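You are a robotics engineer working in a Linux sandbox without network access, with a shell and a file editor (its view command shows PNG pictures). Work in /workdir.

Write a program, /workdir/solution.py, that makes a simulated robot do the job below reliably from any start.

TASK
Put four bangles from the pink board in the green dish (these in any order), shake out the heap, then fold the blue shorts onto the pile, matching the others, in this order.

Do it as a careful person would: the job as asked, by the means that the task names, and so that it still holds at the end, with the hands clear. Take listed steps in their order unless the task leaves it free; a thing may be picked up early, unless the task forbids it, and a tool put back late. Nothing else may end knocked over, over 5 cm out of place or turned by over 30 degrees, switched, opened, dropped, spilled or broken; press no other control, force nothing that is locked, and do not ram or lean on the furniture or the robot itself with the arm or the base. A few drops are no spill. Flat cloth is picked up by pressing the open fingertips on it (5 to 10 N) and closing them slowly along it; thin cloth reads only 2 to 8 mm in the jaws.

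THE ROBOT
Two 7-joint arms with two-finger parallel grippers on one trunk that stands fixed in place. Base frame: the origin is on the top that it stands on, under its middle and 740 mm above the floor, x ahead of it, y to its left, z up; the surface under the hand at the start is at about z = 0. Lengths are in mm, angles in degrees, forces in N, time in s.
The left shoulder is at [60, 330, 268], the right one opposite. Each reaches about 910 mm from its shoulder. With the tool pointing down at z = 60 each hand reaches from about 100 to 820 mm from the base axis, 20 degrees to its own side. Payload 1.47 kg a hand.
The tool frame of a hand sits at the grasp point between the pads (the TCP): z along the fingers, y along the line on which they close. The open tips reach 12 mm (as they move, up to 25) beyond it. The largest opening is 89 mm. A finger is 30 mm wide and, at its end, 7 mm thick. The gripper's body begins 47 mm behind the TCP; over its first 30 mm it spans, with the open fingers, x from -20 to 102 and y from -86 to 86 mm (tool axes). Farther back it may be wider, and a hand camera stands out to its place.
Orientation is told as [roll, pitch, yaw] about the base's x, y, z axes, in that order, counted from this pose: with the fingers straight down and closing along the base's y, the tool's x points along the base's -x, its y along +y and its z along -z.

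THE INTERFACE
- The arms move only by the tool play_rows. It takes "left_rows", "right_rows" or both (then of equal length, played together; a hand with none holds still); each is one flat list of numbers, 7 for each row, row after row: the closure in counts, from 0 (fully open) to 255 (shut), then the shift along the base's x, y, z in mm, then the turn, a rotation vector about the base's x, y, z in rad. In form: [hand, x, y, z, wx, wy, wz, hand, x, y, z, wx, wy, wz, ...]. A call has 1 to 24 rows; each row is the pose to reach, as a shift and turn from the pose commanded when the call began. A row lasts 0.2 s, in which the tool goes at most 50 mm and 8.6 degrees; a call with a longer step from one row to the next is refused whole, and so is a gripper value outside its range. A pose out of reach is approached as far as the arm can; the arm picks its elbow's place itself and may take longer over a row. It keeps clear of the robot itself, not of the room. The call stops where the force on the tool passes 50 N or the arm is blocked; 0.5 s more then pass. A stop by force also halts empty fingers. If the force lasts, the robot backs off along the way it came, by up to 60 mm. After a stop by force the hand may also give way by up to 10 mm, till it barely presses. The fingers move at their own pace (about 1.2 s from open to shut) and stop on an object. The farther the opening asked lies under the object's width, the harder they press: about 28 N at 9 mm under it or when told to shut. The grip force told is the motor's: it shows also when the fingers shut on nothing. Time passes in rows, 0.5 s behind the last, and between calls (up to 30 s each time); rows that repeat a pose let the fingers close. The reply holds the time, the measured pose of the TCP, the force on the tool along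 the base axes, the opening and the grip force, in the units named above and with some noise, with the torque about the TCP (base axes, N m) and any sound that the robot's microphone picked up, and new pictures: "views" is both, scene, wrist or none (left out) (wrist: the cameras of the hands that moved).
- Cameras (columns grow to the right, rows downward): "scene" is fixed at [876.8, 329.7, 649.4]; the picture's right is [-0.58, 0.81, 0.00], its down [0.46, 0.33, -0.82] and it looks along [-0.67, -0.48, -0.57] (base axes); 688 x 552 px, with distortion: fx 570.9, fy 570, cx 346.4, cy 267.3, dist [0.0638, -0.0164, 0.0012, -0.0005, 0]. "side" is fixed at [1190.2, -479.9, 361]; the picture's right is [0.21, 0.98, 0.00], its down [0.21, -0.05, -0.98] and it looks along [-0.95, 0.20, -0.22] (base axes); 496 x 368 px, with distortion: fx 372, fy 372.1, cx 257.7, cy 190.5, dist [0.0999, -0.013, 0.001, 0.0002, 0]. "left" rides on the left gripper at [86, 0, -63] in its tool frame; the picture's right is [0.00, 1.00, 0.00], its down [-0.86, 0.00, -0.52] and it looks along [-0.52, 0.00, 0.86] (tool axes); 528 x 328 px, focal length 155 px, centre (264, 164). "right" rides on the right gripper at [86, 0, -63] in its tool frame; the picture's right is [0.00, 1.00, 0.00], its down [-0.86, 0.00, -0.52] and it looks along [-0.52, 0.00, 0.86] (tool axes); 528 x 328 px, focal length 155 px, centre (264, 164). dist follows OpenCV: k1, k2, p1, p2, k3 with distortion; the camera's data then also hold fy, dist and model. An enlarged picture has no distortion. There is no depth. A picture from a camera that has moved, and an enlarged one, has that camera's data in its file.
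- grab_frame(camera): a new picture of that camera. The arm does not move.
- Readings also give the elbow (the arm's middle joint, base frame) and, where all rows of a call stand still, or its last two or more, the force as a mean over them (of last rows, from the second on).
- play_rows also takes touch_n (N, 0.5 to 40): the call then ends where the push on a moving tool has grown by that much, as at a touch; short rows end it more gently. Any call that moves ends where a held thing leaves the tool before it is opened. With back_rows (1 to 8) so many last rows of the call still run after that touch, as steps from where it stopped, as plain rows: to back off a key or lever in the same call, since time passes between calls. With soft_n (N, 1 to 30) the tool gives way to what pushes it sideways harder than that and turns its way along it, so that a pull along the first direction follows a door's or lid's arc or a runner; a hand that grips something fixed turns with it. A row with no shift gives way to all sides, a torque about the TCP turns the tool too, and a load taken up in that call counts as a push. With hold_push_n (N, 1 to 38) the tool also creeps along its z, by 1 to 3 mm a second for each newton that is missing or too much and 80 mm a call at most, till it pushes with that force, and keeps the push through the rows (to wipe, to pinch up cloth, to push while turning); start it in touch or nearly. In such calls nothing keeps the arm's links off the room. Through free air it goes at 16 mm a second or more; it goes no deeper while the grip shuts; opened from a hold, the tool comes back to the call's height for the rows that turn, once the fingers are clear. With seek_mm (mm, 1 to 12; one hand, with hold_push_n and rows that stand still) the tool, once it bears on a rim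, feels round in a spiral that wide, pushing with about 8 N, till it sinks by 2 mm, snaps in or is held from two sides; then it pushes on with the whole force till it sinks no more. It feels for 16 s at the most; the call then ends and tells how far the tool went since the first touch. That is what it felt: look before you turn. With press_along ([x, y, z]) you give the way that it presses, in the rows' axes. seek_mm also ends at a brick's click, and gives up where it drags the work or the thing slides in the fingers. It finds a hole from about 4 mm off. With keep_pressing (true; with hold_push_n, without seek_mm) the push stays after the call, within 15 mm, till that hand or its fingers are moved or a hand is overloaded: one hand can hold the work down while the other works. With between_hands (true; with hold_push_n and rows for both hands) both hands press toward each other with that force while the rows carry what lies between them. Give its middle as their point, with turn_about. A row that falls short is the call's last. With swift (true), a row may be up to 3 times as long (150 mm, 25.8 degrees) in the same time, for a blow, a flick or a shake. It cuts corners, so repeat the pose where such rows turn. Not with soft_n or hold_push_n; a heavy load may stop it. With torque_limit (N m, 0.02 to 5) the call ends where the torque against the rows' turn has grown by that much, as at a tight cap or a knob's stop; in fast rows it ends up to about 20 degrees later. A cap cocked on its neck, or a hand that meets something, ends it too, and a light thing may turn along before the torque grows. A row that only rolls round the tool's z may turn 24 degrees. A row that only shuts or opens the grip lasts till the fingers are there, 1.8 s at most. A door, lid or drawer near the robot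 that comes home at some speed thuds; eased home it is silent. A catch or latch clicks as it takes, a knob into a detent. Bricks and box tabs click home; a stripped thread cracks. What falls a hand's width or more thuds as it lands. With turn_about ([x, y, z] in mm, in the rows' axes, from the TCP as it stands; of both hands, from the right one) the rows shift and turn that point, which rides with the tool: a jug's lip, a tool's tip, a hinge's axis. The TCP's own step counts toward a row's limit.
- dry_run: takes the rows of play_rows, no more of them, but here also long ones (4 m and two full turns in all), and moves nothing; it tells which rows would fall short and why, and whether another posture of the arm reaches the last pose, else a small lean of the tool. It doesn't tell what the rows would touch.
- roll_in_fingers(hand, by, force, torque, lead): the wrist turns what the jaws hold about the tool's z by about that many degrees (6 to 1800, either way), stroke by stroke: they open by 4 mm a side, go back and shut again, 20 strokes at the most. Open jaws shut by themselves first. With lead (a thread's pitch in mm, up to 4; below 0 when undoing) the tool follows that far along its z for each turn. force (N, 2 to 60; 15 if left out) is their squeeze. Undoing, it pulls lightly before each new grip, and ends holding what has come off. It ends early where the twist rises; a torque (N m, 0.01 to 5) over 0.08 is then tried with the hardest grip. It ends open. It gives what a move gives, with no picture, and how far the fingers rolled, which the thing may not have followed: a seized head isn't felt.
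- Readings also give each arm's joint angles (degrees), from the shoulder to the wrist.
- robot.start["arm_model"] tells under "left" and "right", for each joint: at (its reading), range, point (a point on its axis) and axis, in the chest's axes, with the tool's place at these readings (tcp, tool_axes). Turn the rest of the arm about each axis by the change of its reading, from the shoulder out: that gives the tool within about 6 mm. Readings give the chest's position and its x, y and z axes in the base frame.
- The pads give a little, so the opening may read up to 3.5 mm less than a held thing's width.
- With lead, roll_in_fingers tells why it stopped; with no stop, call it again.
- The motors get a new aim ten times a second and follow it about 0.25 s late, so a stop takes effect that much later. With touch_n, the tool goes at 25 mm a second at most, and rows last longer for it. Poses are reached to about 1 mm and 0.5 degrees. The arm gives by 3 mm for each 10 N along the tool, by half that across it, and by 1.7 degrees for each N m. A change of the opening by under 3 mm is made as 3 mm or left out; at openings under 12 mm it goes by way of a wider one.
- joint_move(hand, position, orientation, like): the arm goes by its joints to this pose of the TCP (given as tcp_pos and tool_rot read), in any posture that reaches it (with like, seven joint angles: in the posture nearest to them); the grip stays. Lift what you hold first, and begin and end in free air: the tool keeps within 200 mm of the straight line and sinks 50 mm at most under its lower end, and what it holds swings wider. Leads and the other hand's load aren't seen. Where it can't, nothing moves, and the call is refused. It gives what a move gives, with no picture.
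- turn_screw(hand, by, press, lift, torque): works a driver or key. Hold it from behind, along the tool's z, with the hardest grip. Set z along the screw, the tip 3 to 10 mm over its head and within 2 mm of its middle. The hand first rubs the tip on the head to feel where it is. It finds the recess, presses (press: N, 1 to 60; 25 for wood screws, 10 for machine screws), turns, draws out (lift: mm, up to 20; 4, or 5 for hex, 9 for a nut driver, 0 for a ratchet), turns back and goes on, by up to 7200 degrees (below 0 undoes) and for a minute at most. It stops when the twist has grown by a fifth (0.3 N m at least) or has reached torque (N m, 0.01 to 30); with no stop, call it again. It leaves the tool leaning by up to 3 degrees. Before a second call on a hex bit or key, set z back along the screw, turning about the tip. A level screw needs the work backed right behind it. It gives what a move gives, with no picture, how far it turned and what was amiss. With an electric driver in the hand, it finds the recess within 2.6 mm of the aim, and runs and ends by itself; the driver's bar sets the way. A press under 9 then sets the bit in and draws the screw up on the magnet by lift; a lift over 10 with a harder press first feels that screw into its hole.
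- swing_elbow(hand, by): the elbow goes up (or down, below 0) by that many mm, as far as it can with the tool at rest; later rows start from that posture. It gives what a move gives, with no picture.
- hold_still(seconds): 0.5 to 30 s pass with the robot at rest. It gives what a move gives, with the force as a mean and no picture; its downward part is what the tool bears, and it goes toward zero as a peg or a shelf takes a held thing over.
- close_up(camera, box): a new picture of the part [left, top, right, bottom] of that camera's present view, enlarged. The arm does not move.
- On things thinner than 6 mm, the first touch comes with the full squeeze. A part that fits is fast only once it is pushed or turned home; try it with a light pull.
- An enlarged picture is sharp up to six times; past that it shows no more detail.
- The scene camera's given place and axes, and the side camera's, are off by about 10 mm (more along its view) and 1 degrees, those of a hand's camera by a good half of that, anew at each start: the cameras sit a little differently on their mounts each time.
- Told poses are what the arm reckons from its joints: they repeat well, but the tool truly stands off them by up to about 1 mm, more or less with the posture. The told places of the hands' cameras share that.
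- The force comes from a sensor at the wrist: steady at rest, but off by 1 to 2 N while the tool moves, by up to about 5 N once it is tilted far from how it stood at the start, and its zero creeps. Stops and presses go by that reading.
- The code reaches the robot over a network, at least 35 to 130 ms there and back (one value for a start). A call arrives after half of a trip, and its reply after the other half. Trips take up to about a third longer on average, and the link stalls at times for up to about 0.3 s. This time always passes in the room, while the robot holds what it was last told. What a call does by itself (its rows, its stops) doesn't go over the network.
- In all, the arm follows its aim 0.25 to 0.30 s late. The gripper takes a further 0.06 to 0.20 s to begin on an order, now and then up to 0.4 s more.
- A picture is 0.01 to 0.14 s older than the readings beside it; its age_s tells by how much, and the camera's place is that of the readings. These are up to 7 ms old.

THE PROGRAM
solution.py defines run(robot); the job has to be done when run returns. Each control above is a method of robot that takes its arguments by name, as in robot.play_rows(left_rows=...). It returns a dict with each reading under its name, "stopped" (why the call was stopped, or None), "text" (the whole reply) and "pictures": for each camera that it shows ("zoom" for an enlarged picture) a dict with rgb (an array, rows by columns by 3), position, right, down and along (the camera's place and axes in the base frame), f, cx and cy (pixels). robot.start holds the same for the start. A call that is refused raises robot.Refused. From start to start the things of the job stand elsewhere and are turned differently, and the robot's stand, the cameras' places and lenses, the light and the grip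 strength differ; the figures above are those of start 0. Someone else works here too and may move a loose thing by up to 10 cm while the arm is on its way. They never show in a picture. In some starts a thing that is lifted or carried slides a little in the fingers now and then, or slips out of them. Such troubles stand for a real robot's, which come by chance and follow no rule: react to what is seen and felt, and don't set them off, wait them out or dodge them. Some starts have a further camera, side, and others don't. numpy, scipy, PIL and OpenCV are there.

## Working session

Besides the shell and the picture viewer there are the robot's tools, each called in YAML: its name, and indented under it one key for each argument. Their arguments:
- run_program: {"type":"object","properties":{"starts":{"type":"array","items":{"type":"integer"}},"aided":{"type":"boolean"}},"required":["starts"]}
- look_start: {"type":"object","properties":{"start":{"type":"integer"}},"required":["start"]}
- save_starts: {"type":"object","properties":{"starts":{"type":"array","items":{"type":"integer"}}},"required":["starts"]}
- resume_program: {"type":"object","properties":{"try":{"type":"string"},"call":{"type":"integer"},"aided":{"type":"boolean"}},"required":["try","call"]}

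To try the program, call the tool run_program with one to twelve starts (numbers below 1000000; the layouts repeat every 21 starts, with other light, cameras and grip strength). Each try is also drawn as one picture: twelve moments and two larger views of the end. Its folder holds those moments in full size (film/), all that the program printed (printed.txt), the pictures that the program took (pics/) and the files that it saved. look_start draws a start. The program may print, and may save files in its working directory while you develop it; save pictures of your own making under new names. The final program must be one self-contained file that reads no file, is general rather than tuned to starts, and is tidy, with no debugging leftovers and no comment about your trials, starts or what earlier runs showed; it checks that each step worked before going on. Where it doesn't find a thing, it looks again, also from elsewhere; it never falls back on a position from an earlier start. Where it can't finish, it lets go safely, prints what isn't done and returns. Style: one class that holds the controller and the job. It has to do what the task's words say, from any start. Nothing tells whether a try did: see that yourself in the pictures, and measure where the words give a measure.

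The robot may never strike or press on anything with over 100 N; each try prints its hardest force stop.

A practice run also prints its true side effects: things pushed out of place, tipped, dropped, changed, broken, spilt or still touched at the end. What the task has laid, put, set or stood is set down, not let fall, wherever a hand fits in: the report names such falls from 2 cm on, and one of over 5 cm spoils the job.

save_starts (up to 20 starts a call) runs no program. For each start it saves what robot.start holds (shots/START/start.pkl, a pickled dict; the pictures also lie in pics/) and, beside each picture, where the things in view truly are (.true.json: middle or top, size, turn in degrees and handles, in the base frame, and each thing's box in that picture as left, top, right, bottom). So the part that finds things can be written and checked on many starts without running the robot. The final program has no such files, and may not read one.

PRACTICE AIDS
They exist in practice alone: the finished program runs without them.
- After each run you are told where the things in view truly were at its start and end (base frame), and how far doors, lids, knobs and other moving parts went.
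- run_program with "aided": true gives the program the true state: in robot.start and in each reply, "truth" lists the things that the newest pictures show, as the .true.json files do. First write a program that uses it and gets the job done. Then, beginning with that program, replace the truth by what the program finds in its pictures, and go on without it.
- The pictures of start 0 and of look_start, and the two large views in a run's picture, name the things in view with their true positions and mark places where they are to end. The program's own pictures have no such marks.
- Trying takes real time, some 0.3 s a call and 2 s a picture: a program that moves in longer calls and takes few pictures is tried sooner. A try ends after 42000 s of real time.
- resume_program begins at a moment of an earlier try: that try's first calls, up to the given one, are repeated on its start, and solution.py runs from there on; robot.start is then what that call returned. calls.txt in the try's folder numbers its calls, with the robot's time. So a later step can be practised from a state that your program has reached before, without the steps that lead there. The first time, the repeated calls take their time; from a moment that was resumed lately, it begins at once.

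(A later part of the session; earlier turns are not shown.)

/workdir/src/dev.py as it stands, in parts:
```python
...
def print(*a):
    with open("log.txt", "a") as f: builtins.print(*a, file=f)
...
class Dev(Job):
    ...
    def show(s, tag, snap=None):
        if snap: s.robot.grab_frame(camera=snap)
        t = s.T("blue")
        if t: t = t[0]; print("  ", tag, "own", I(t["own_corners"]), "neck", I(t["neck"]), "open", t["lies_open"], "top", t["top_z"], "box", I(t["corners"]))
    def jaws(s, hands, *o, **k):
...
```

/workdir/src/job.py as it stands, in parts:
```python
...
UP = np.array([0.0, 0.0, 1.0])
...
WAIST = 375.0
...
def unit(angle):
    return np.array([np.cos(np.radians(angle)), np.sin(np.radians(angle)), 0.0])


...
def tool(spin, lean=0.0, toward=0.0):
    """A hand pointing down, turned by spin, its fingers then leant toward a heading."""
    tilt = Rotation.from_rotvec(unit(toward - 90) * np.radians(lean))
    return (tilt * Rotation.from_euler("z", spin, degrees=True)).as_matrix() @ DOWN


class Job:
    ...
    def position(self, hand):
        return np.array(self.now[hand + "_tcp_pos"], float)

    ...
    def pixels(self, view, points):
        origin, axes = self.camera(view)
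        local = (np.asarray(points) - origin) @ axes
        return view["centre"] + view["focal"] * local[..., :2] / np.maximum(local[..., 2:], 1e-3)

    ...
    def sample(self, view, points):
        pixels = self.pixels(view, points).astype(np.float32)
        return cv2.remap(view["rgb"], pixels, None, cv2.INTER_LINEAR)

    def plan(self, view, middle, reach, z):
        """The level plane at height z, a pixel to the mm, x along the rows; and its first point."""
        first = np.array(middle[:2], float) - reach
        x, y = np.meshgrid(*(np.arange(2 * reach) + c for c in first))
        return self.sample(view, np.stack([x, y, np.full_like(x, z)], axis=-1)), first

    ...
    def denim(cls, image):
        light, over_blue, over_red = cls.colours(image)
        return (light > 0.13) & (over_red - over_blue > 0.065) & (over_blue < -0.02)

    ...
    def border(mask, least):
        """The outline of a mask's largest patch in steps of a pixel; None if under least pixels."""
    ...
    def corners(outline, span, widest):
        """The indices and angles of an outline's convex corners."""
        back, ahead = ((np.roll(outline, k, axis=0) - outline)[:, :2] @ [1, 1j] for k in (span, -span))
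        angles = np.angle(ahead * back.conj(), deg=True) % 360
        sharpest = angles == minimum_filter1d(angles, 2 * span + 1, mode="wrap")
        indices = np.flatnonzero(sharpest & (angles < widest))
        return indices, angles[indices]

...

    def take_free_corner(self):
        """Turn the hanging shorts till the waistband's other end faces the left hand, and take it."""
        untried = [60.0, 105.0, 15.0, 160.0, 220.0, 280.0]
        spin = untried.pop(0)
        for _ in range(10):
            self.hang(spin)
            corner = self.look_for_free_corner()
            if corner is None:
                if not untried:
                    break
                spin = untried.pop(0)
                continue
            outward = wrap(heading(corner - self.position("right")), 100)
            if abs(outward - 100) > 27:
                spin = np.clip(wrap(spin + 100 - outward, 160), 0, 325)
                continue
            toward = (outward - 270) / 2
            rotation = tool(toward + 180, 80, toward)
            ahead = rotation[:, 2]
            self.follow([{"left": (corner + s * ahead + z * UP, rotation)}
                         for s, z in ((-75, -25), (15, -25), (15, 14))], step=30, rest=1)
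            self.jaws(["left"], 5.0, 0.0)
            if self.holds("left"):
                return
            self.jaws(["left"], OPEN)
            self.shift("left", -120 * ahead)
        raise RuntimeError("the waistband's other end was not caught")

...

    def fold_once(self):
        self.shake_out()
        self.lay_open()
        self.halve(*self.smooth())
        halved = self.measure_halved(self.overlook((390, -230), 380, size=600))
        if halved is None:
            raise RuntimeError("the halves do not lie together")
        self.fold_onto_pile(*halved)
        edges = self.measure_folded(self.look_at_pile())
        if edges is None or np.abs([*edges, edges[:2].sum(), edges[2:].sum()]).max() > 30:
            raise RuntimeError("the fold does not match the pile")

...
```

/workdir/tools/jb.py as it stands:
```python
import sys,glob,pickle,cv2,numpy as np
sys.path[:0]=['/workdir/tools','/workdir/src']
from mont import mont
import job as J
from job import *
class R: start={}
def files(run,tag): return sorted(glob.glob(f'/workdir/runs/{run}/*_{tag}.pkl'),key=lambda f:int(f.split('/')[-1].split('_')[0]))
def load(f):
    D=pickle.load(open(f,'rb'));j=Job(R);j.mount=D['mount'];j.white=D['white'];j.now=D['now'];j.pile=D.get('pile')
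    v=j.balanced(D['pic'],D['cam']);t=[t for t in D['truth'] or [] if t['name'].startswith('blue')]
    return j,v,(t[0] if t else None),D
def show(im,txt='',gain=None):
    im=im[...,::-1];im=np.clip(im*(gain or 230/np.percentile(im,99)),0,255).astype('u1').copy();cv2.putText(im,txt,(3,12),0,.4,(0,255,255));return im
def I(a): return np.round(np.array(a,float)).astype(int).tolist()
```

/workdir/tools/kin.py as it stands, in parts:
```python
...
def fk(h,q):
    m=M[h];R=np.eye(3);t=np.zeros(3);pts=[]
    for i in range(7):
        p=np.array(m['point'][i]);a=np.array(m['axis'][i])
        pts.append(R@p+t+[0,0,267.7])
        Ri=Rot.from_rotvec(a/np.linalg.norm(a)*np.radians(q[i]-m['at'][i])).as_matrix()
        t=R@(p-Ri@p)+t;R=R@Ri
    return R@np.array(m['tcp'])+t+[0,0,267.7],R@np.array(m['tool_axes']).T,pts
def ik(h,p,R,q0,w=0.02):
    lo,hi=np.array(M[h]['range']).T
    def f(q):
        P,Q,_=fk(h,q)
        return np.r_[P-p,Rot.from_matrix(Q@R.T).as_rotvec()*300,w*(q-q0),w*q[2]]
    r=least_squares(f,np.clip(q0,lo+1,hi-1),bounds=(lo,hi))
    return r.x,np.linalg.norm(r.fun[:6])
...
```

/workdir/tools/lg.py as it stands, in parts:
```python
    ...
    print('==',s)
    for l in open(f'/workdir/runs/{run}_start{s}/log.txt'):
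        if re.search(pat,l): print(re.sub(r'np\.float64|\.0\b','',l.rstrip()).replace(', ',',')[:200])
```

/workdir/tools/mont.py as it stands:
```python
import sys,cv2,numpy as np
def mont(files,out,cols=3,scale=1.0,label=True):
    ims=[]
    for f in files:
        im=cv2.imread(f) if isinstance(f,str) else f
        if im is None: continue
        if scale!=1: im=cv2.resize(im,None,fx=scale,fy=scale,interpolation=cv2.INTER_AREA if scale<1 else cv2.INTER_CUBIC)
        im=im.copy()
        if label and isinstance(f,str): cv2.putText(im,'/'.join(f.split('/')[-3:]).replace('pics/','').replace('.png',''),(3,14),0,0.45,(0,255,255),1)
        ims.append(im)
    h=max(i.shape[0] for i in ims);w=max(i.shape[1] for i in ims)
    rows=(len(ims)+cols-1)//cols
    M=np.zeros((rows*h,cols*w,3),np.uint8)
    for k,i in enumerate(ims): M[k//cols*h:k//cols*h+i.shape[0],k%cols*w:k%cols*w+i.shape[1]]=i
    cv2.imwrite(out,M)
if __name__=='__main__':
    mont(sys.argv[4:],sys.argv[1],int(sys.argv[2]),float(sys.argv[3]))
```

View /workdir/tmp/a.png

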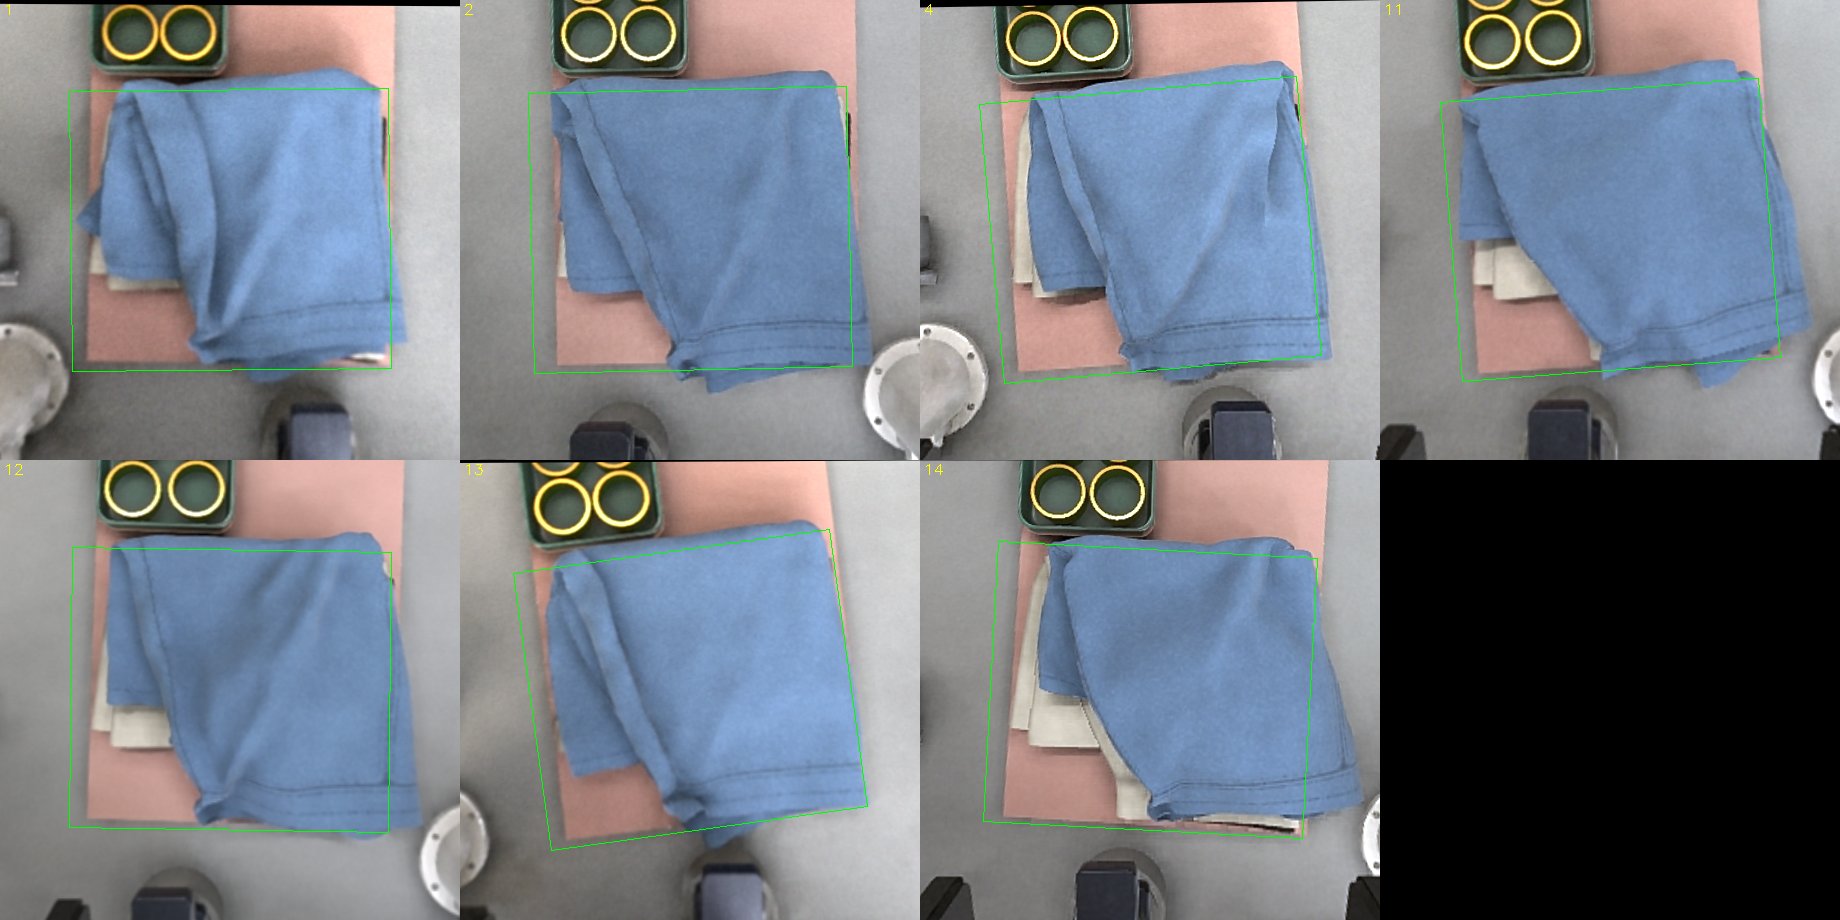

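```bash
cd /workdir && cat > tools/stages.py <<'E'
import sys;sys.path[:0]=['/workdir/tools']
from jb import *
# stages.py run starts stages(cols: o=first open, O=last open, h=halved, e=end) [scale]
run,starts,stages=sys.argv[1:4];sc=float(sys.argv[4]) if len(sys.argv)>4 else .55
def top(j,v,mid,half,z,txt,box=False):
    im,first=j.plan(v,mid,half,z);im=show(im)
    if box and j.pile:
        c,a=j.pile;P=np.array([c,c-280*unit(a),c-280*unit(a)+319*unit(a+90),c+319*unit(a+90)])[:,:2]-first
        cv2.polylines(im,[P.astype(np.int32)],True,(0,255,0),1)
    im=np.ascontiguousarray(im.transpose(1,0,2)[::-1,::-1]);im=cv2.resize(im,(int(660*sc),)*2,interpolation=cv2.INTER_AREA)
    cv2.putText(im,txt,(3,14),0,.5,(0,255,255));return im
out=[]
for st in stages:
  for s in starts.split(','):
    R=f'{run}_start{s}' if '_' not in s else s.replace('_','_start');im=np.zeros((int(660*sc),)*2+(3,),'u1')
    try:
        if st in 'oO':
            j,v,t,D=load(files(R,'smooth')[0 if st=='o' else -1]);im=top(j,v,(400,-330),330,8,f'{s} {st}')
        else:
            Ds=[d for d in map(load,files(R,'fold_once')) if d[3]['cam']=='right']
            if st=='h': j,v,t,D=Ds[1];im=top(j,v,(420,-220),270,12,f'{s} h')
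            if st=='e': j,v,t,D=Ds[3];c,a=j.pile;im=top(j,v,c-140*unit(a)+160*unit(a+90),210,52,f'{s} e',True)
    except IndexError: pass
    out.append(im)
mont(out,'/workdir/tmp/a.png',len(starts.split(',')))
E
python3 tools/stages.py 033 1,2,4,11,12,14 oOh .5; for s in 1 2 4 11 12 13 14; do echo == $s; sed -n '/^smooth/,$p' runs/033_start$s/log.txt | grep -E "shut|own" | sed 's/np.float64//g; s/, /,/g; s/ q\[[^]]*\]//g; s/ box.*//' | cut -c1-150; done
```

```text
== 1
  shut #152 t=233 | l p[218,-494,31] f[1,1,7] g7.0/8
  shut #155 t=243 | r p[516,-637,28] f[-2,1,7] g7.0/8
   halved own [[647,-72,-38],[622,-114,-89],[239,-138,14],[258,-124,41]] neck [231,-277,29] open 0.4 top 51.0
  shut #171 t=278 | l p[527,-120,37] f[5,-4,7] g13.3/20 | r p[492,-313,34] f[0,0,8] g11.1/28
   end own [[235,227,50],[186,193,45],[84,66,49],[110,95,85]] neck [122,-74,74] open 0.31 top 90.0
put_down #189 t=312 | l p[350,130,280] f[0,0,0] g88.8/0 | r p[180,62,380] f[0,0,0] g49.6/0
== 2
  shut #133 t=189 | l p[212,-506,30] f[1,1,7] g8.5/14
  shut #136 t=195 | r p[504,-651,28] f[0,-1,8] g0.7/25
  shut #139 t=204 | r p[505,-643,28] f[-1,-1,7] g5.2/3
   halved own [[646,-162,-91],[615,-163,-125],[262,-160,55],[280,-155,85]] neck [231,-301,26] open 0.38 top 95.0
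  shut #155 t=246 | l p[565,-143,37] f[2,-1,7] g8.5/11 | r p[510,-353,33] f[1,0,7] g11.5/23
   end own [[261,41,45],[193,32,47],[85,-96,59],[117,-78,83]] neck [118,-248,71] open 0.33 top 91.0
put_down #173 t=277 | l p[350,130,280] f[0,0,0] g88.7/0 | r p[199,-96,380] f[0,0,0] g49.7/0
== 4
  shut #172 t=260 | l p[286,-502,30] f[2,2,7] g7.3/9
  shut #175 t=266 | r p[591,-613,28] f[0,0,6] g0.0/21
  shut #178 t=277 | r p[590,-606,29] f[0,0,6] g2.8/11
   halved own [[645,-93,-99],[604,-99,-130],[267,-146,12],[284,-124,42]] neck [265,-283,30] open 0.36 top 51.0
  shut #194 t=311 | l p[556,-95,34] f[1,0,10] g8.8/27 | r p[546,-288,35] f[-1,1,8] g14.3/28
   end own [[199,162,48],[171,185,61],[79,69,56],[100,91,84]] neck [103,-88,69] open 0.31 top 94.0
put_down #212 t=343 | l p[351,129,280] f[0,0,0] g88.5/0 | r p[183,65,380] f[0,0,0] g50.0/0
== 11
  shut #148 t=210 | l p[207,-499,32] f[1,1,7] g6.5/8
  shut #151 t=220 | r p[513,-618,29] f[-1,1,7] g7.9/9
   halved own [[633,-58,-6],[636,-84,-53],[205,-162,54],[220,-118,82]] neck [196,-289,31] open 0.46 top 87.0
  shut #168 t=256 | l p[496,-68,36] f[0,-1,8] g9.1/21 | r p[473,-298,32] f[1,0,7] g12.0/18
   end own [[219,96,54],[159,-79,45],[69,-137,55],[87,-46,69]] neck [124,-231,54] open 0.34 top 87.0
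put_down #186 t=288 | l p[350,129,280] f[0,0,0] g88.8/0 | r p[180,-60,380] f[0,0,0] g49.9/0
== 12
  shut #158 t=220 | l p[209,-503,31] f[1,2,7] g8.0/11
  shut #161 t=226 | r p[505,-642,28] f[-1,0,8] g0.8/28
  shut #164 t=235 | r p[506,-634,28] f[-2,1,8] g5.3/3
   halved own [[648,-149,-80],[619,-145,-113],[252,-154,57],[273,-139,90]] neck [228,-288,33] open 0.39 top 97.0
  shut #180 t=270 | l p[544,-132,39] f[0,0,9] g6.5/21 | r p[502,-333,33] f[0,2,9] g11.8/27
   end own [[241,50,46],[198,-95,45],[154,-157,45],[131,-39,77]] neck [121,-210,74] open 0.32 top 101.0
put_down #198 t=303 | l p[350,130,280] f[0,0,0] g88.9/0 | r p[203,-78,380] f[0,0,0] g49.8/0
== 13
  shut #196 t=269 | l p[222,-480,33] f[0,1,8] g7.6/5
  shut #199 t=279 | r p[518,-603,27] f[0,0,7] g0.0/3
  shut #202 t=289 | r p[518,-597,28] f[0,1,7] g6.0/3
   halved own [[646,-74,-44],[621,-51,-61],[208,-151,26],[231,-180,47]] neck [203,-301,4] open 0.43 top 51.0
  shut #218 t=323 | l p[497,-85,38] f[0,-2,7] g6.0/22 | r p[487,-303,33] f[1,1,8] g11.5/23
   end own [[202,154,45],[146,153,57],[81,20,74],[126,25,95]] neck [117,-136,59] open 0.32 top 98.0
put_down #236 t=354 | l p[350,131,280] f[0,0,0] g88.8/0 | r p[185,21,380] f[0,0,0] g49.9/0
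== 14
  shut #189 t=266 | l p[260,-491,32] f[1,0,7] g8.4/9
  shut #192 t=276 | r p[584,-591,30] f[0,1,7] g7.1/13
   halved own [[632,-38,-31],[631,-78,-74],[234,-155,55],[247,-147,78]] neck [240,-300,20] open 0.38 top 91.0
  shut #208 t=308 | l p[510,-65,38] f[2,-2,7] g5.2/21 | r p[518,-268,34] f[1,0,7] g13.2/18
   end own [[230,69,60],[165,-128,45],[118,-143,54],[108,-48,67]] neck [111,-231,56] open 0.3 top 93.0
put_down #226 t=341 | l p[350,130,280] f[1,0,0] g88.8/0 | r p[180,-57,380] f[0,0,0] g50.0/0
```

View /workdir/tmp/a.png

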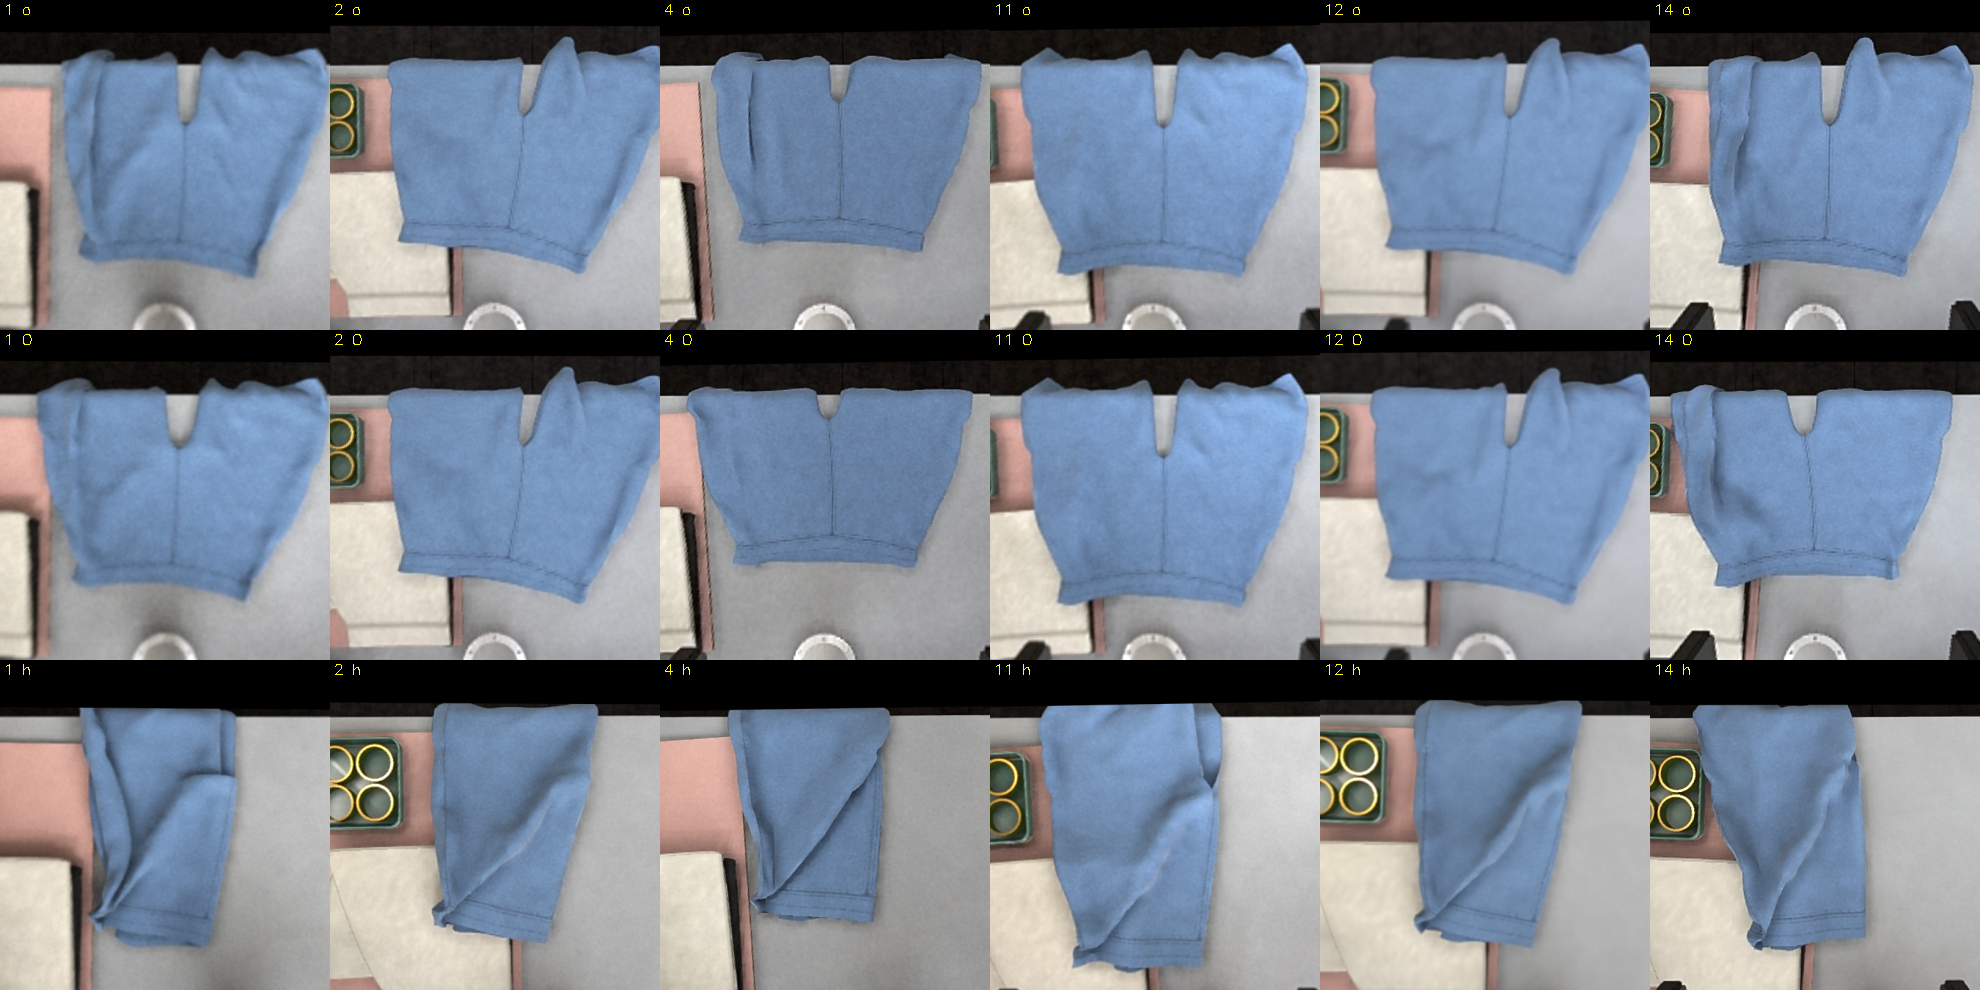

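```bash
cd /workdir && for s in 0 3 8; do echo == $s; sed -n '/^take_free/,$p' runs/033_start$s/log.txt | grep -E "shut|own|STOP|^halve|opening|^stretch" | sed 's/np.float64//g; s/, /,/g; s/ q\[[^]]*\]//g; s/ box.*//' | cut -c1-140; done; echo == 6; grep -E "corners|shut|^pick|^put" runs/033_start6/log.txt | sed 's/np.float64//g; s/, /,/g; s/ q\[[^]]*\]//g; s/ box.*//' | cut -c1-120 | head -30; python3 tools/stages.py 033 0,3,8,13 oO .5
```

```text
== 0
stretch_and_shake #136 t=174 | l p[418,-283,528] f[0,-5,-3] g3.7/28 | r p[420,-612,530] f[0,6,-1] g6.4/22
  opening #138 t=182 | l p[226,-170,86] f[0,-3,-2] g3.2/28 | r p[202,-498,42] f[1,3,0] g6.0/22
   flat own [[643,-594,-2],[652,-149,-37],[209,-149,15],[191,-510,7]] neck [198,-329,2] open 0.83 top 44.0
  shut #151 t=207 | l p[544,-110,33] f[-2,0,7] g2.3/28
  opening #152 t=209 | l p[546,-62,53] f[-1,-1,-1] g2.3/28
   flat own [[643,-599,-9],[646,-79,-61],[217,-143,18],[206,-496,7]] neck [212,-319,2] open 0.83 top 48.0
  shut #164 t=235 | l p[222,-493,31] f[-1,1,6] g8.7/8
  shut #167 t=241 | r p[530,-613,28] f[-1,1,8] g0.7/28
  shut #170 t=250 | r p[531,-604,30] f[-1,1,7] g4.8/6
  STOP stopped in row 23 (left hand): the held thing left the tool; the commanded pose is now the measured one
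halve #171 t=256 | l p[238,-242,151] f[-1,0,-1] g0.0/23 | r p[547,-201,214] f[0,0,-1] g2.3/28
  opening #171 t=256 | l p[238,-242,151] f[-1,0,-1] g0.0/23
  opening #178 t=273 | r p[500,-400,70] f[0,0,0] g2.3/28
put_down #181 t=277 | l p[350,130,279] f[0,0,-1] g88.8/0 | r p[500,-400,220] f[0,0,0] g49.7/0
== 3
stretch_and_shake #118 t=157 | l p[420,-282,530] f[1,-4,-2] g2.9/27 | r p[420,-625,531] f[0,3,-1] g4.8/5
  opening #120 t=164 | l p[227,-157,85] f[1,-2,-1] g2.4/27 | r p[202,-498,43] f[2,2,0] g4.4/4
   flat own [[646,-590,-7],[637,-104,-71],[213,-148,20],[189,-494,1]] neck [208,-302,2] open 0.84 top 29.0
  shut #134 t=196 | l p[208,-496,32] f[2,1,8] g7.9/8
  shut #137 t=206 | r p[511,-607,28] f[1,0,6] g1.5/2
  STOP stopped in row 3 (right hand): the held thing left the tool; the commanded pose is now the measured one
halve #138 t=208 | l p[209,-477,66] f[1,0,0] g2.9/26 | r p[512,-579,81] f[0,0,0] g0.9/0
  opening #138 t=208 | l p[209,-477,66] f[1,0,0] g2.9/26
  opening #140 t=212 | r p[512,-579,81] f[0,0,0] g0.9/0
put_down #145 t=220 | l p[351,131,280] f[1,0,0] g88.9/0 | r p[512,-580,200] f[0,0,0] g50.4/0
== 8
stretch_and_shake #130 t=179 | l p[419,-282,529] f[2,-2,-3] g2.0/28 | r p[420,-601,530] f[1,3,-2] g3.6/28
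  opening #132 t=188 | l p[225,-181,86] f[2,1,-1] g2.0/28 | r p[203,-497,43] f[1,0,0] g3.6/28
   flat own [[631,-605,18],[658,-123,-27],[225,-188,70],[185,-500,3]] neck [213,-326,2] open 0.82 top 70.0
  shut #145 t=218 | l p[543,-106,35] f[0,-1,7] g6.4/8
  opening #146 t=220 | l p[542,-71,52] f[0,-1,0] g6.4/7
   flat own [[632,-606,17],[658,-81,-27],[226,-183,70],[192,-499,8]] neck [215,-322,2] open 0.82 top 70.0
  opening #151 t=227 | l p[350,130,281] f[0,0,0] g88.8/0
  opening #153 t=230 | r p[315,-381,440] f[0,-1,0] g88.8/0
put_down #157 t=235 | l p[349,130,280] f[0,0,0] g88.8/0 | r p[315,-381,440] f[0,-1,0] g50.0/0
== 6
  corners [(2.05,[-10,1],-31),(-0.5,[266,91],178)]
pick_corner #96 t=116 | l p[331,329,381] f[0,0,0] g88.7/0 | r p[18,-730,332] f[0,0,0] g88.7/0
  corners [(1.93,[-10,1],-31),(-0.79,[266,91],179)]
pick_corner #102 t=122 | l p[331,329,380] f[0,0,0] g88.7/0 | r p[17,-729,332] f[0,0,0] g88.7/0
  shut #113 t=141 | r p[152,-599,33] f[0,-1,8] g8.5/28
pick_anywhere #113 t=141 | l p[331,329,380] f[0,0,0] g88.7/0 | r p[152,-599,33] f[0,-1,8] g8.5/28
put_down #123 t=162 | l p[350,130,280] f[0,0,0] g88.7/0 | r p[500,-400,220] f[0,0,0] g50.0/0
  corners [(-0.29,[135,221],-23),(-4.33,[134,222],-111)]
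pick_corner #129 t=167 | l p[350,130,280] f[0,0,0] g88.7/0 | r p[338,-566,440] f[0,0,0] g88.7/0
  corners [(-0.1,[135,221],-23),(-4.0,[133,222],-110)]
pick_corner #134 t=172 | l p[350,130,280] f[0,0,0] g88.7/0 | r p[335,-569,440] f[0,0,0] g88.7/0
  shut #144 t=189 | r p[504,-388,29] f[-1,-2,7] g7.6/26
pick_anywhere #144 t=189 | l p[350,130,280] f[0,0,0] g88.7/0 | r p[504,-388,29] f[-1,-2,7] g7.6/26
put_down #154 t=207 | l p[350,130,280] f[0,0,0] g88.7/0 | r p[500,-400,220] f[0,0,0] g50.0/0
  corners [(-0.01,[-154,-32],-76),(-1.08,[59,-183],131)]
pick_corner #160 t=213 | l p[350,130,280] f[0,0,0] g88.7/0 | r p[293,-544,408] f[0,0,0] g88.7/0
  corners [(0.1,[-154,-32],-76),(-0.82,[169,-52],148)]
pick_corner #166 t=220 | l p[350,130,280] f[0,0,0] g88.7/0 | r p[295,-542,412] f[0,0,0] g88.7/0
  shut #177 t=236 | r p[522,-380,35] f[0,-1,8] g11.2/28
pick_anywhere #177 t=236 | l p[350,131,280] f[0,0,0] g88.7/0 | r p[522,-380,35] f[0,-1,8] g11.2/28
put_down #187 t=254 | l p[350,130,280] f[0,0,0] g88.7/0 | r p[499,-400,220] f[0,0,0] g50.0/0
  corners [(-0.63,[39,-213],64),(-1.01,[25,-218],129)]
pick_corner #193 t=260 | l p[350,130,280] f[0,0,0] g88.7/0 | r p[277,-554,425] f[0,0,0] g88.7/0
  corners [(-0.7,[40,-212],66),(-0.88,[26,-218],129)]
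pick_corner #199 t=266 | l p[350,130,280] f[0,0,0] g88.7/0 | r p[278,-555,421] f[0,0,0] g88.7/0
  shut #210 t=282 | r p[521,-387,36] f[0,-1,7] g11.5/25
pick_anywhere #210 t=282 | l p[350,130,280] f[0,0,0] g88.7/0 | r p[521,-387,36] f[0,-1,7] g11.5/25
put_down #220 t=301 | l p[350,130,280] f[0,0,0] g88.7/0 | r p[499,-400,220] f[0,0,0] g49.7/0
  corners [(0.9,[-11,-258],123),(-0.2,[-1,-255],52)]
  corners [(-0.1,[153,-29],-90),(-0.87,[-144,-209],22)]
```

View /workdir/tmp/a.png

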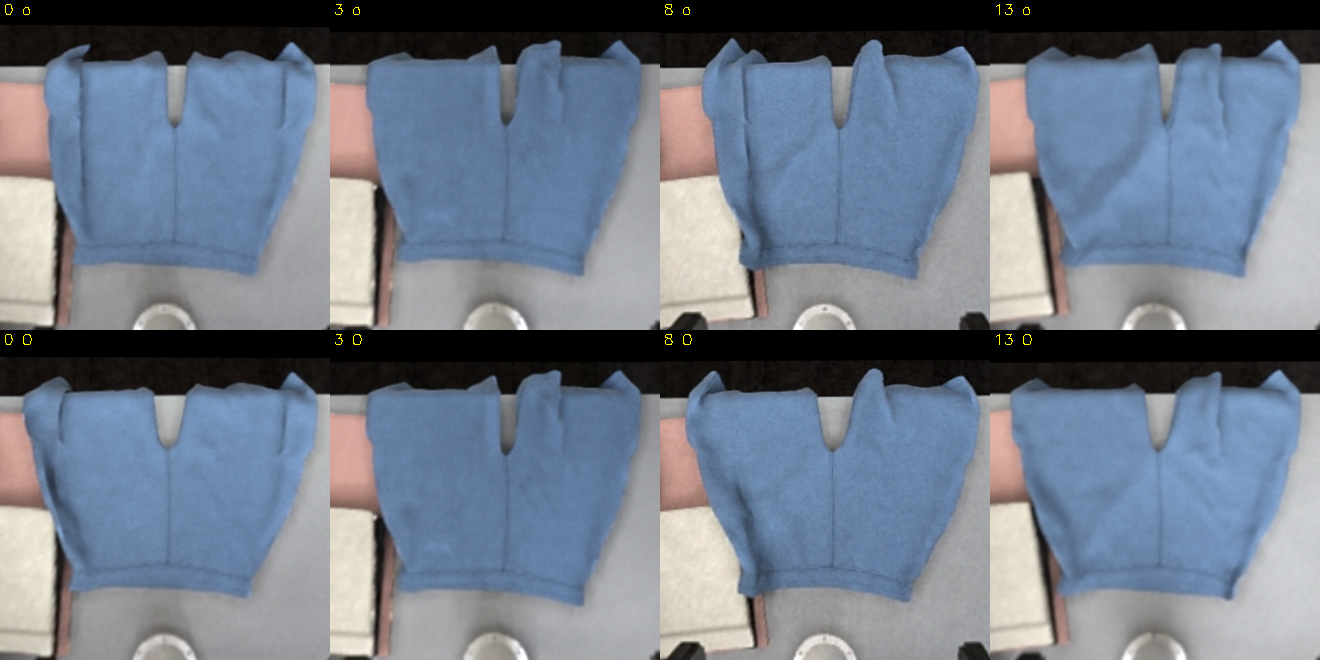

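```bash
cd /workdir && cat > tmp/r.py <<'E'
import sys;sys.path[:0]=['tools']
from jb import *
out=[]
for run,k in (('033_start4',0),('033_start13',0),('033_start18',0),('033_start18',2),('033_start0',0)):
  fs=files(run,'take_free_corner')[3*k:3*k+3]
  for f in fs:
    j,v,t,D=load(f);im=show(v['rgb'],run[4:])
    W=np.array(t['own_corners'][2],float)
    cv2.circle(im,tuple(int(x) for x in j.pixels(v,W)),6,(0,0,255),1)
    o=j.border(j.denim(v['rgb']),1500)
    if o is not None:
        distance = np.linalg.norm(v["origin"] - j.position('right') + WAIST * UP)
        for i,a in zip(*j.corners(o,max(5,int(18*v['focal']/distance)),140)): cv2.putText(im,'%d'%a,tuple(int(x) for x in o[i]),0,.4,(0,255,0))
    out.append(im[:260,80:450])
mont(out,'tmp/a.png',3)
E
python3 tmp/r.py
```

```text
(no output)
```

View /workdir/tmp/a.png

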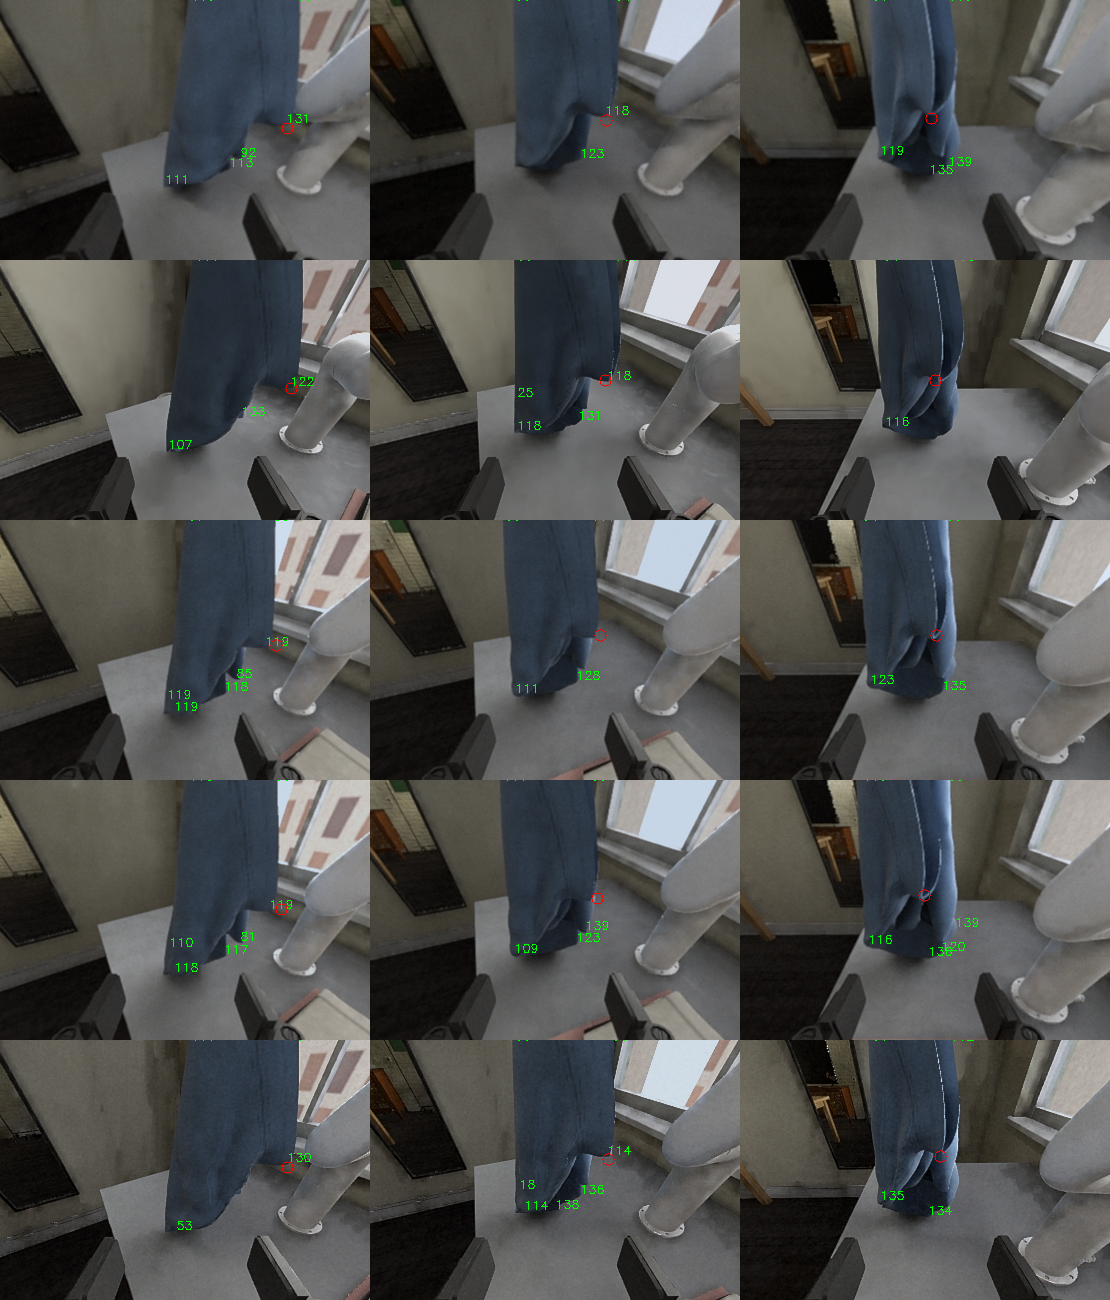

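```bash
cd /workdir && cat > tmp/r.py <<'E'
import sys;sys.path[:0]=['tools','src']
from kin import *
from job import tool
np.set_printoptions(precision=0,suppress=True)
def t(h,p,R,q0):
    q,e=ik(h,np.array(p),R,np.array(q0));pts=fk(h,q)[2];print(h,p,'e%.0f'%e,q,'elbow',pts[3],'wrist',pts[5])
for p,l,w in (((570,-270,220),100,-120),((550,-250,220),100,-115),((470,-190,220),100,-110),((360,-170,220),100,-90),((360,-340,280),110,-55),((360,-340,280),110,-70),((400,-320,280),110,-80),((340,-345,280),110,-55)):
    t('left',p,tool(w+180,l,w),[60,30,0,90,0,-50,30])
t('right',(420,-420,640),tool(75,28,0),[-15,-25,0,76,0,110,58])
t('right',(420,-420,625),tool(75,25,0),[-15,-25,0,76,0,110,58])
for l in (0,15,22,30): t('right',(168,-497,42),tool(178,l,150),[-60,-25,0,170,0,20,-58])
t('left',(175,-502,30),tool(83,42,-97),[68,76,0,46,-2,24,-30])
t('left',(180,-160,42),tool(90,40,-80),[68,20,0,120,0,0,-30])
E
python3 tmp/r.py; grep -h "^take_free\|^stretch" runs/033_start{0,1,2,3}/log.txt | cut -c1-200
```

```text
left (570, -270, 220) e131 [ 28.  87.  14.  27. -90. -74.  66.] elbow [314. 179. 231.] wrist [608.  -2. 166.]
left (550, -250, 220) e94 [ 28.  88.  15.  27. -90. -74.  65.] elbow [315. 181. 228.] wrist [610.   3. 160.]
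left (470, -190, 220) e3 [ 29.  89.   4.  27. -81. -84.  63.] elbow [315. 184. 221.] wrist [611.  12. 144.]
left (360, -170, 220) e0 [ 49.  50.  -9. 116. -44. -95.  15.] elbow [236. 141. 415.] wrist [380.  60. 105.]
left (360, -340, 280) e0 [ 74.  61.  -5.  86.  18. -77.  -6.] elbow [140.  61. 366.] wrist [ 235. -176.  125.]
left (360, -340, 280) e0 [ 67.  60.  -5.  88.  -4. -78.   7.] elbow [173.  75. 371.] wrist [ 298. -143.  125.]
left (400, -320, 280) e0 [ 57.  63.  -6.  81. -22. -78.  19.] elbow [218.  94. 357.] wrist [ 388. -111.  128.]
left (340, -345, 280) e0 [ 76.  60.  -4.  86.  20. -77.  -8.] elbow [130.  58. 367.] wrist [ 213. -182.  125.]
right (420, -420, 640) e0 [-20. -18.  -0.  73.   9.  99.  88.] elbow [  20. -316.  562.] wrist [ 240. -398.  824.]
right (420, -420, 625) e0 [-20. -18.   0.  74.   8. 100.  88.] elbow [  23. -317.  563.] wrist [ 250. -398.  818.]
right (168, -497, 42) e0 [-35. -38. -37. 181. -38.  37. -32.] elbow [ -79. -270.  524.] wrist [ 105. -454.  289.]
right (168, -497, 42) e0 [-57. -20.   5. 171.  -6.  43. -46.] elbow [  37. -285.  561.] wrist [ 174. -474.  299.]
right (168, -497, 42) e0 [-56. -13.   6. 165.  -8.  49. -42.] elbow [  56. -314.  565.] wrist [ 198. -493.  298.]
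right (168, -497, 42) e0 [-53.  -5.   5. 159. -10.  56. -38.] elbow [  78. -347.  564.] wrist [ 225. -515.  293.]
left (175, -502, 30) e0 [ 75.  75.  13.  50.   9.  17. -31.] elbow [125.  41. 295.] wrist [ 162. -285.  170.]
left (180, -160, 42) e0 [ 67.  25.   7. 148.  -3. -33. -14.] elbow [120. 171. 512.] wrist [137.  52. 182.]
take_free_corner #132 t=167 | l p[343, -333, 302] f[-1, 1, 0] g3.7/28 q[53, 22, 14, 100, 147, 23, -156] | r p[380, -420, 626] f[0, 0, -4] g7.1/26 q[-93, -29, 30, 70, 39, 118, 80]
stretch_and_shake #136 t=174 | l p[418, -283, 528] f[0, -5, -3] g3.7/28 q[47, 25, 7, 56, 30, 60, -44] | r p[420, -612, 530] f[0, 6, -1] g6.4/22 q[-72, -22, 22, 98, 18, 75, -50]
take_free_corner #121 t=164 | l p[345, -337, 293] f[0, 0, 0] g1.9/28 q[59, 23, 7, 99, 147, 25, -154] | r p[380, -421, 626] f[0, 0, -3] g7.8/24 q[-84, -27, 28, 72, 34, 115, 82]
stretch_and_shake #124 t=171 | l p[420, -280, 528] f[0, -3, -2] g1.9/28 q[52, 24, 0, 57, 33, 61, -45] | r p[420, -602, 531] f[0, 3, -1] g3.7/28 q[-64, -22, 17, 99, 15, 74, -47]
take_free_corner #112 t=148 | l p[346, -334, 297] f[0, 0, 0] g4.0/5 q[45, 24, 23, 99, 144, 22, -158] | r p[380, -421, 625] f[0, 0, -3] g8.5/14 q[-68, -24, 23, 73, 27, 111, 88]
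stretch_and_shake #117 t=156 | l p[420, -281, 530] f[0, -2, -2] g4.0/4 q[43, 24, 14, 57, 25, 59, -42] | r p[420, -625, 530] f[0, 2, -2] g7.2/12 q[-51, -18, 6, 97, 10, 73, -45]
take_free_corner #113 t=148 | l p[329, -344, 290] f[0, -1, -1] g2.9/27 q[69, 23, -1, 99, 161, 23, -164] | r p[379, -421, 625] f[0, 0, -3] g4.8/5 q[-95, -30, 30, 71, 40, 119, 78]
stretch_and_shake #118 t=157 | l p[420, -282, 530] f[1, -4, -2] g2.9/27 q[54, 25, -4, 56, 35, 62, -45] | r p[420, -625, 531] f[0, 3, -1] g4.8/5 q[-76, -20, 24, 96, 19, 75, -52]
```

```bash
cd /workdir && cat > tmp/r.py <<'E'
import sys;sys.path[:0]=['tools','src']
from kin import *
from job import tool
np.set_printoptions(precision=0,suppress=True)
def t(h,p,l,w,q0):
    q,e=ik(h,np.array(p),tool(w+180,l,w),np.array(q0));pts=fk(h,q)[2];print(p,l,w,'e%.0f'%e,q,'wrist',pts[5],pts[4])
for p,l,w in (((570,-270,220),100,-100),((550,-240,220),100,-100),((560,-230,220),100,-90),((530,-280,290),80,-120),((470,-190,220),100,-100),((360,-170,220),100,-90),((360,-340,280),110,-55),((360,-340,280),110,-70),((400,-320,280),110,-80),((340,-345,280),110,-55)):
    t('left',p,l,w,[50,30,0,90,160,40,-160])
E
python3 tmp/r.py; grep -h "  view" runs/032_start{0,3}/log.txt | cut -c1-200; grep -h "^take_free" runs/033_start{4,8,11,12,13,14}/log.txt | cut -c1-120
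```

```text
(570, -270, 220) 100 -100 e0 [  38.   61.   -7.   66.  118.   80. -130.] wrist [556. -12. 225.] [556. -12. 225.]
(550, -240, 220) 100 -100 e0 [  37.   53.   -6.   79.  116.   83. -135.] wrist [541.  18. 230.] [541.  18. 230.]
(560, -230, 220) 100 -90 e0 [  37.   48.   -4.   88.  124.   76. -142.] wrist [513.  23. 236.] [513.  23. 236.]
(530, -280, 290) 80 -120 e0 [  40.   66.  -19.   36.   98.   89. -101.] wrist [586. -34. 347.] [586. -34. 347.]
(470, -190, 220) 100 -100 e0 [  35.   38.   -3.  105.  115.   86. -146.] wrist [472.  68. 239.] [472.  68. 239.]
(360, -170, 220) 100 -90 e0 [  42.   20.   -0.  134.  132.   83. -161.] wrist [335.  86. 248.] [335.  86. 248.]
(360, -340, 280) 110 -55 e73 [  65.   32.   -4.  109.  175.   70. -175.] wrist [281. -92. 274.] [281. -92. 274.]
(360, -340, 280) 110 -70 e0 [  67.   33.   -3.  109.  175.   72. -175.] wrist [ 266. -100.  267.] [ 266. -100.  267.]
(400, -320, 280) 110 -80 e0 [  53.   34.    3.  106.  155.   73. -165.] wrist [336. -70. 265.] [336. -70. 265.]
(340, -345, 280) 110 -55 e80 [  67.   31.   -4.  110.  175.   70. -175.] wrist [270. -94. 275.] [270. -94. 275.]
  view #105 t=136 | l p[370, -199, 270] f[-1, 1, 0] g88.8/0 q[52, 8, -4, 126, 120, 50, -140]
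  view #107 t=138 | l p[450, -220, 290] f[-1, 1, 0] g88.8/0 q[44, 27, -8, 95, 89, 70, -119]
  view #109 t=140 | l p[530, -280, 291] f[-1, 1, 0] g88.8/0 q[36, 66, -5, 35, 86, 85, -100]
  view #111 t=142 | l p[532, -284, 275] f[-1, 1, -1] g88.8/0 q[35, 78, -4, 20, 89, 87, -98]
  view #106 t=140 | l p[370, -200, 270] f[1, -1, 0] g88.9/0 q[46, 8, 2, 125, 120, 49, -141]
  view #108 t=141 | l p[449, -220, 290] f[1, 0, -1] g88.9/0 q[39, 27, -2, 95, 87, 68, -119]
  view #110 t=143 | l p[529, -280, 290] f[1, -1, 0] g88.9/0 q[35, 66, 0, 36, 81, 83, -101]
  view #112 t=145 | l p[532, -284, 276] f[1, -1, 0] g88.9/0 q[34, 78, 2, 18, 82, 86, -96]
take_free_corner #141 t=192 | l p[347, -324, 305] f[0, 0, 0] g3.1/28 q[57, 20, 8, 102, 140, 26, -149] | r p[380, -420, 6
take_free_corner #127 t=172 | l p[343, -342, 294] f[2, 2, -1] g2.0/29 q[54, 24, 13, 98, 151, 23, -160] | r p[380, -421, 
take_free_corner #128 t=164 | l p[350, -314, 300] f[0, 0, 0] g4.8/5 q[33, 22, 34, 103, 138, 23, -156] | r p[380, -420, 6
take_free_corner #137 t=172 | l p[329, -349, 298] f[0, 2, 0] g2.3/28 q[66, 23, 2, 96, 164, 20, -167] | r p[380, -420, 62
take_free_corner #164 t=206 | l p[329, -339, 284] f[0, 0, 0] g4.4/6 q[65, 22, 3, 100, 161, 24, -165] | r p[380, -420, 62
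take_free_corner #145 t=171 | l p[342, -328, 306] f[0, 0, 0] g3.2/28 q[44, 22, 25, 100, 148, 21, -161] | r p[380, -420, 
```

```bash
cd /workdir && cat > tmp/r.py <<'E'
import sys;sys.path[:0]=['tools']
from jb import *
for run in ('033_start4','033_start13','033_start18','033_start0'):
  o=[]
  for f in files(run,'take_free_corner')[:3]+files(run,'survey')[:2]+files(run,'pick_corner')[:1]+files(run,'smooth')[:1]:
    j,v,t,D=load(f);raw=dict(v,rgb=D['pic']['rgb'].astype('f4'))
    x,y=np.meshgrid(np.arange(520,580.,4),np.arange(-760,-700.,4));P=np.stack([x,y,0*x],-1)
    if D['cam']=='right': P=P+[-200,290,0]
    o.append(D['cam'][0]+str(I(np.median(j.sample(raw,P).reshape(-1,3),axis=0))))
  print(run,*o, {k:v.round(2) for k,v in j.white.items()})
E
python3 tmp/r.py; python3 tools/mont.py tmp/a.png 4 0.8 shots/{0,2,4,13}/pics/000_left.png
```

```text
033_start4 l[119, 112, 103] l[105, 99, 92] l[64, 70, 78] r[141, 129, 117] r[132, 121, 110] r[127, 117, 106] r[84, 96, 110] {'right': array([1.09, 1.  , 0.91], dtype=float32), 'left': array([1.08, 1.  , 0.92], dtype=float32)}
033_start13 l[147, 146, 142] l[142, 141, 136] l[99, 100, 99] r[151, 146, 145] r[145, 140, 138] r[151, 146, 145] r[93, 113, 141] {'right': array([1.03, 0.99, 0.98], dtype=float32), 'left': array([1.04, 1.01, 0.96], dtype=float32)}
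033_start18 l[162, 153, 143] l[161, 151, 142] l[55, 61, 70] r[135, 135, 127] r[120, 119, 112] r[121, 120, 112] {'right': array([1.03, 1.02, 0.95], dtype=float32)}
033_start0 l[148, 142, 135] l[148, 142, 135] l[51, 57, 65] r[131, 122, 117] r[115, 107, 102] r[129, 119, 115] r[81, 94, 114] {'right': array([1.07, 0.99, 0.94], dtype=float32), 'left': array([1.06, 1.  , 0.94], dtype=float32)}
```

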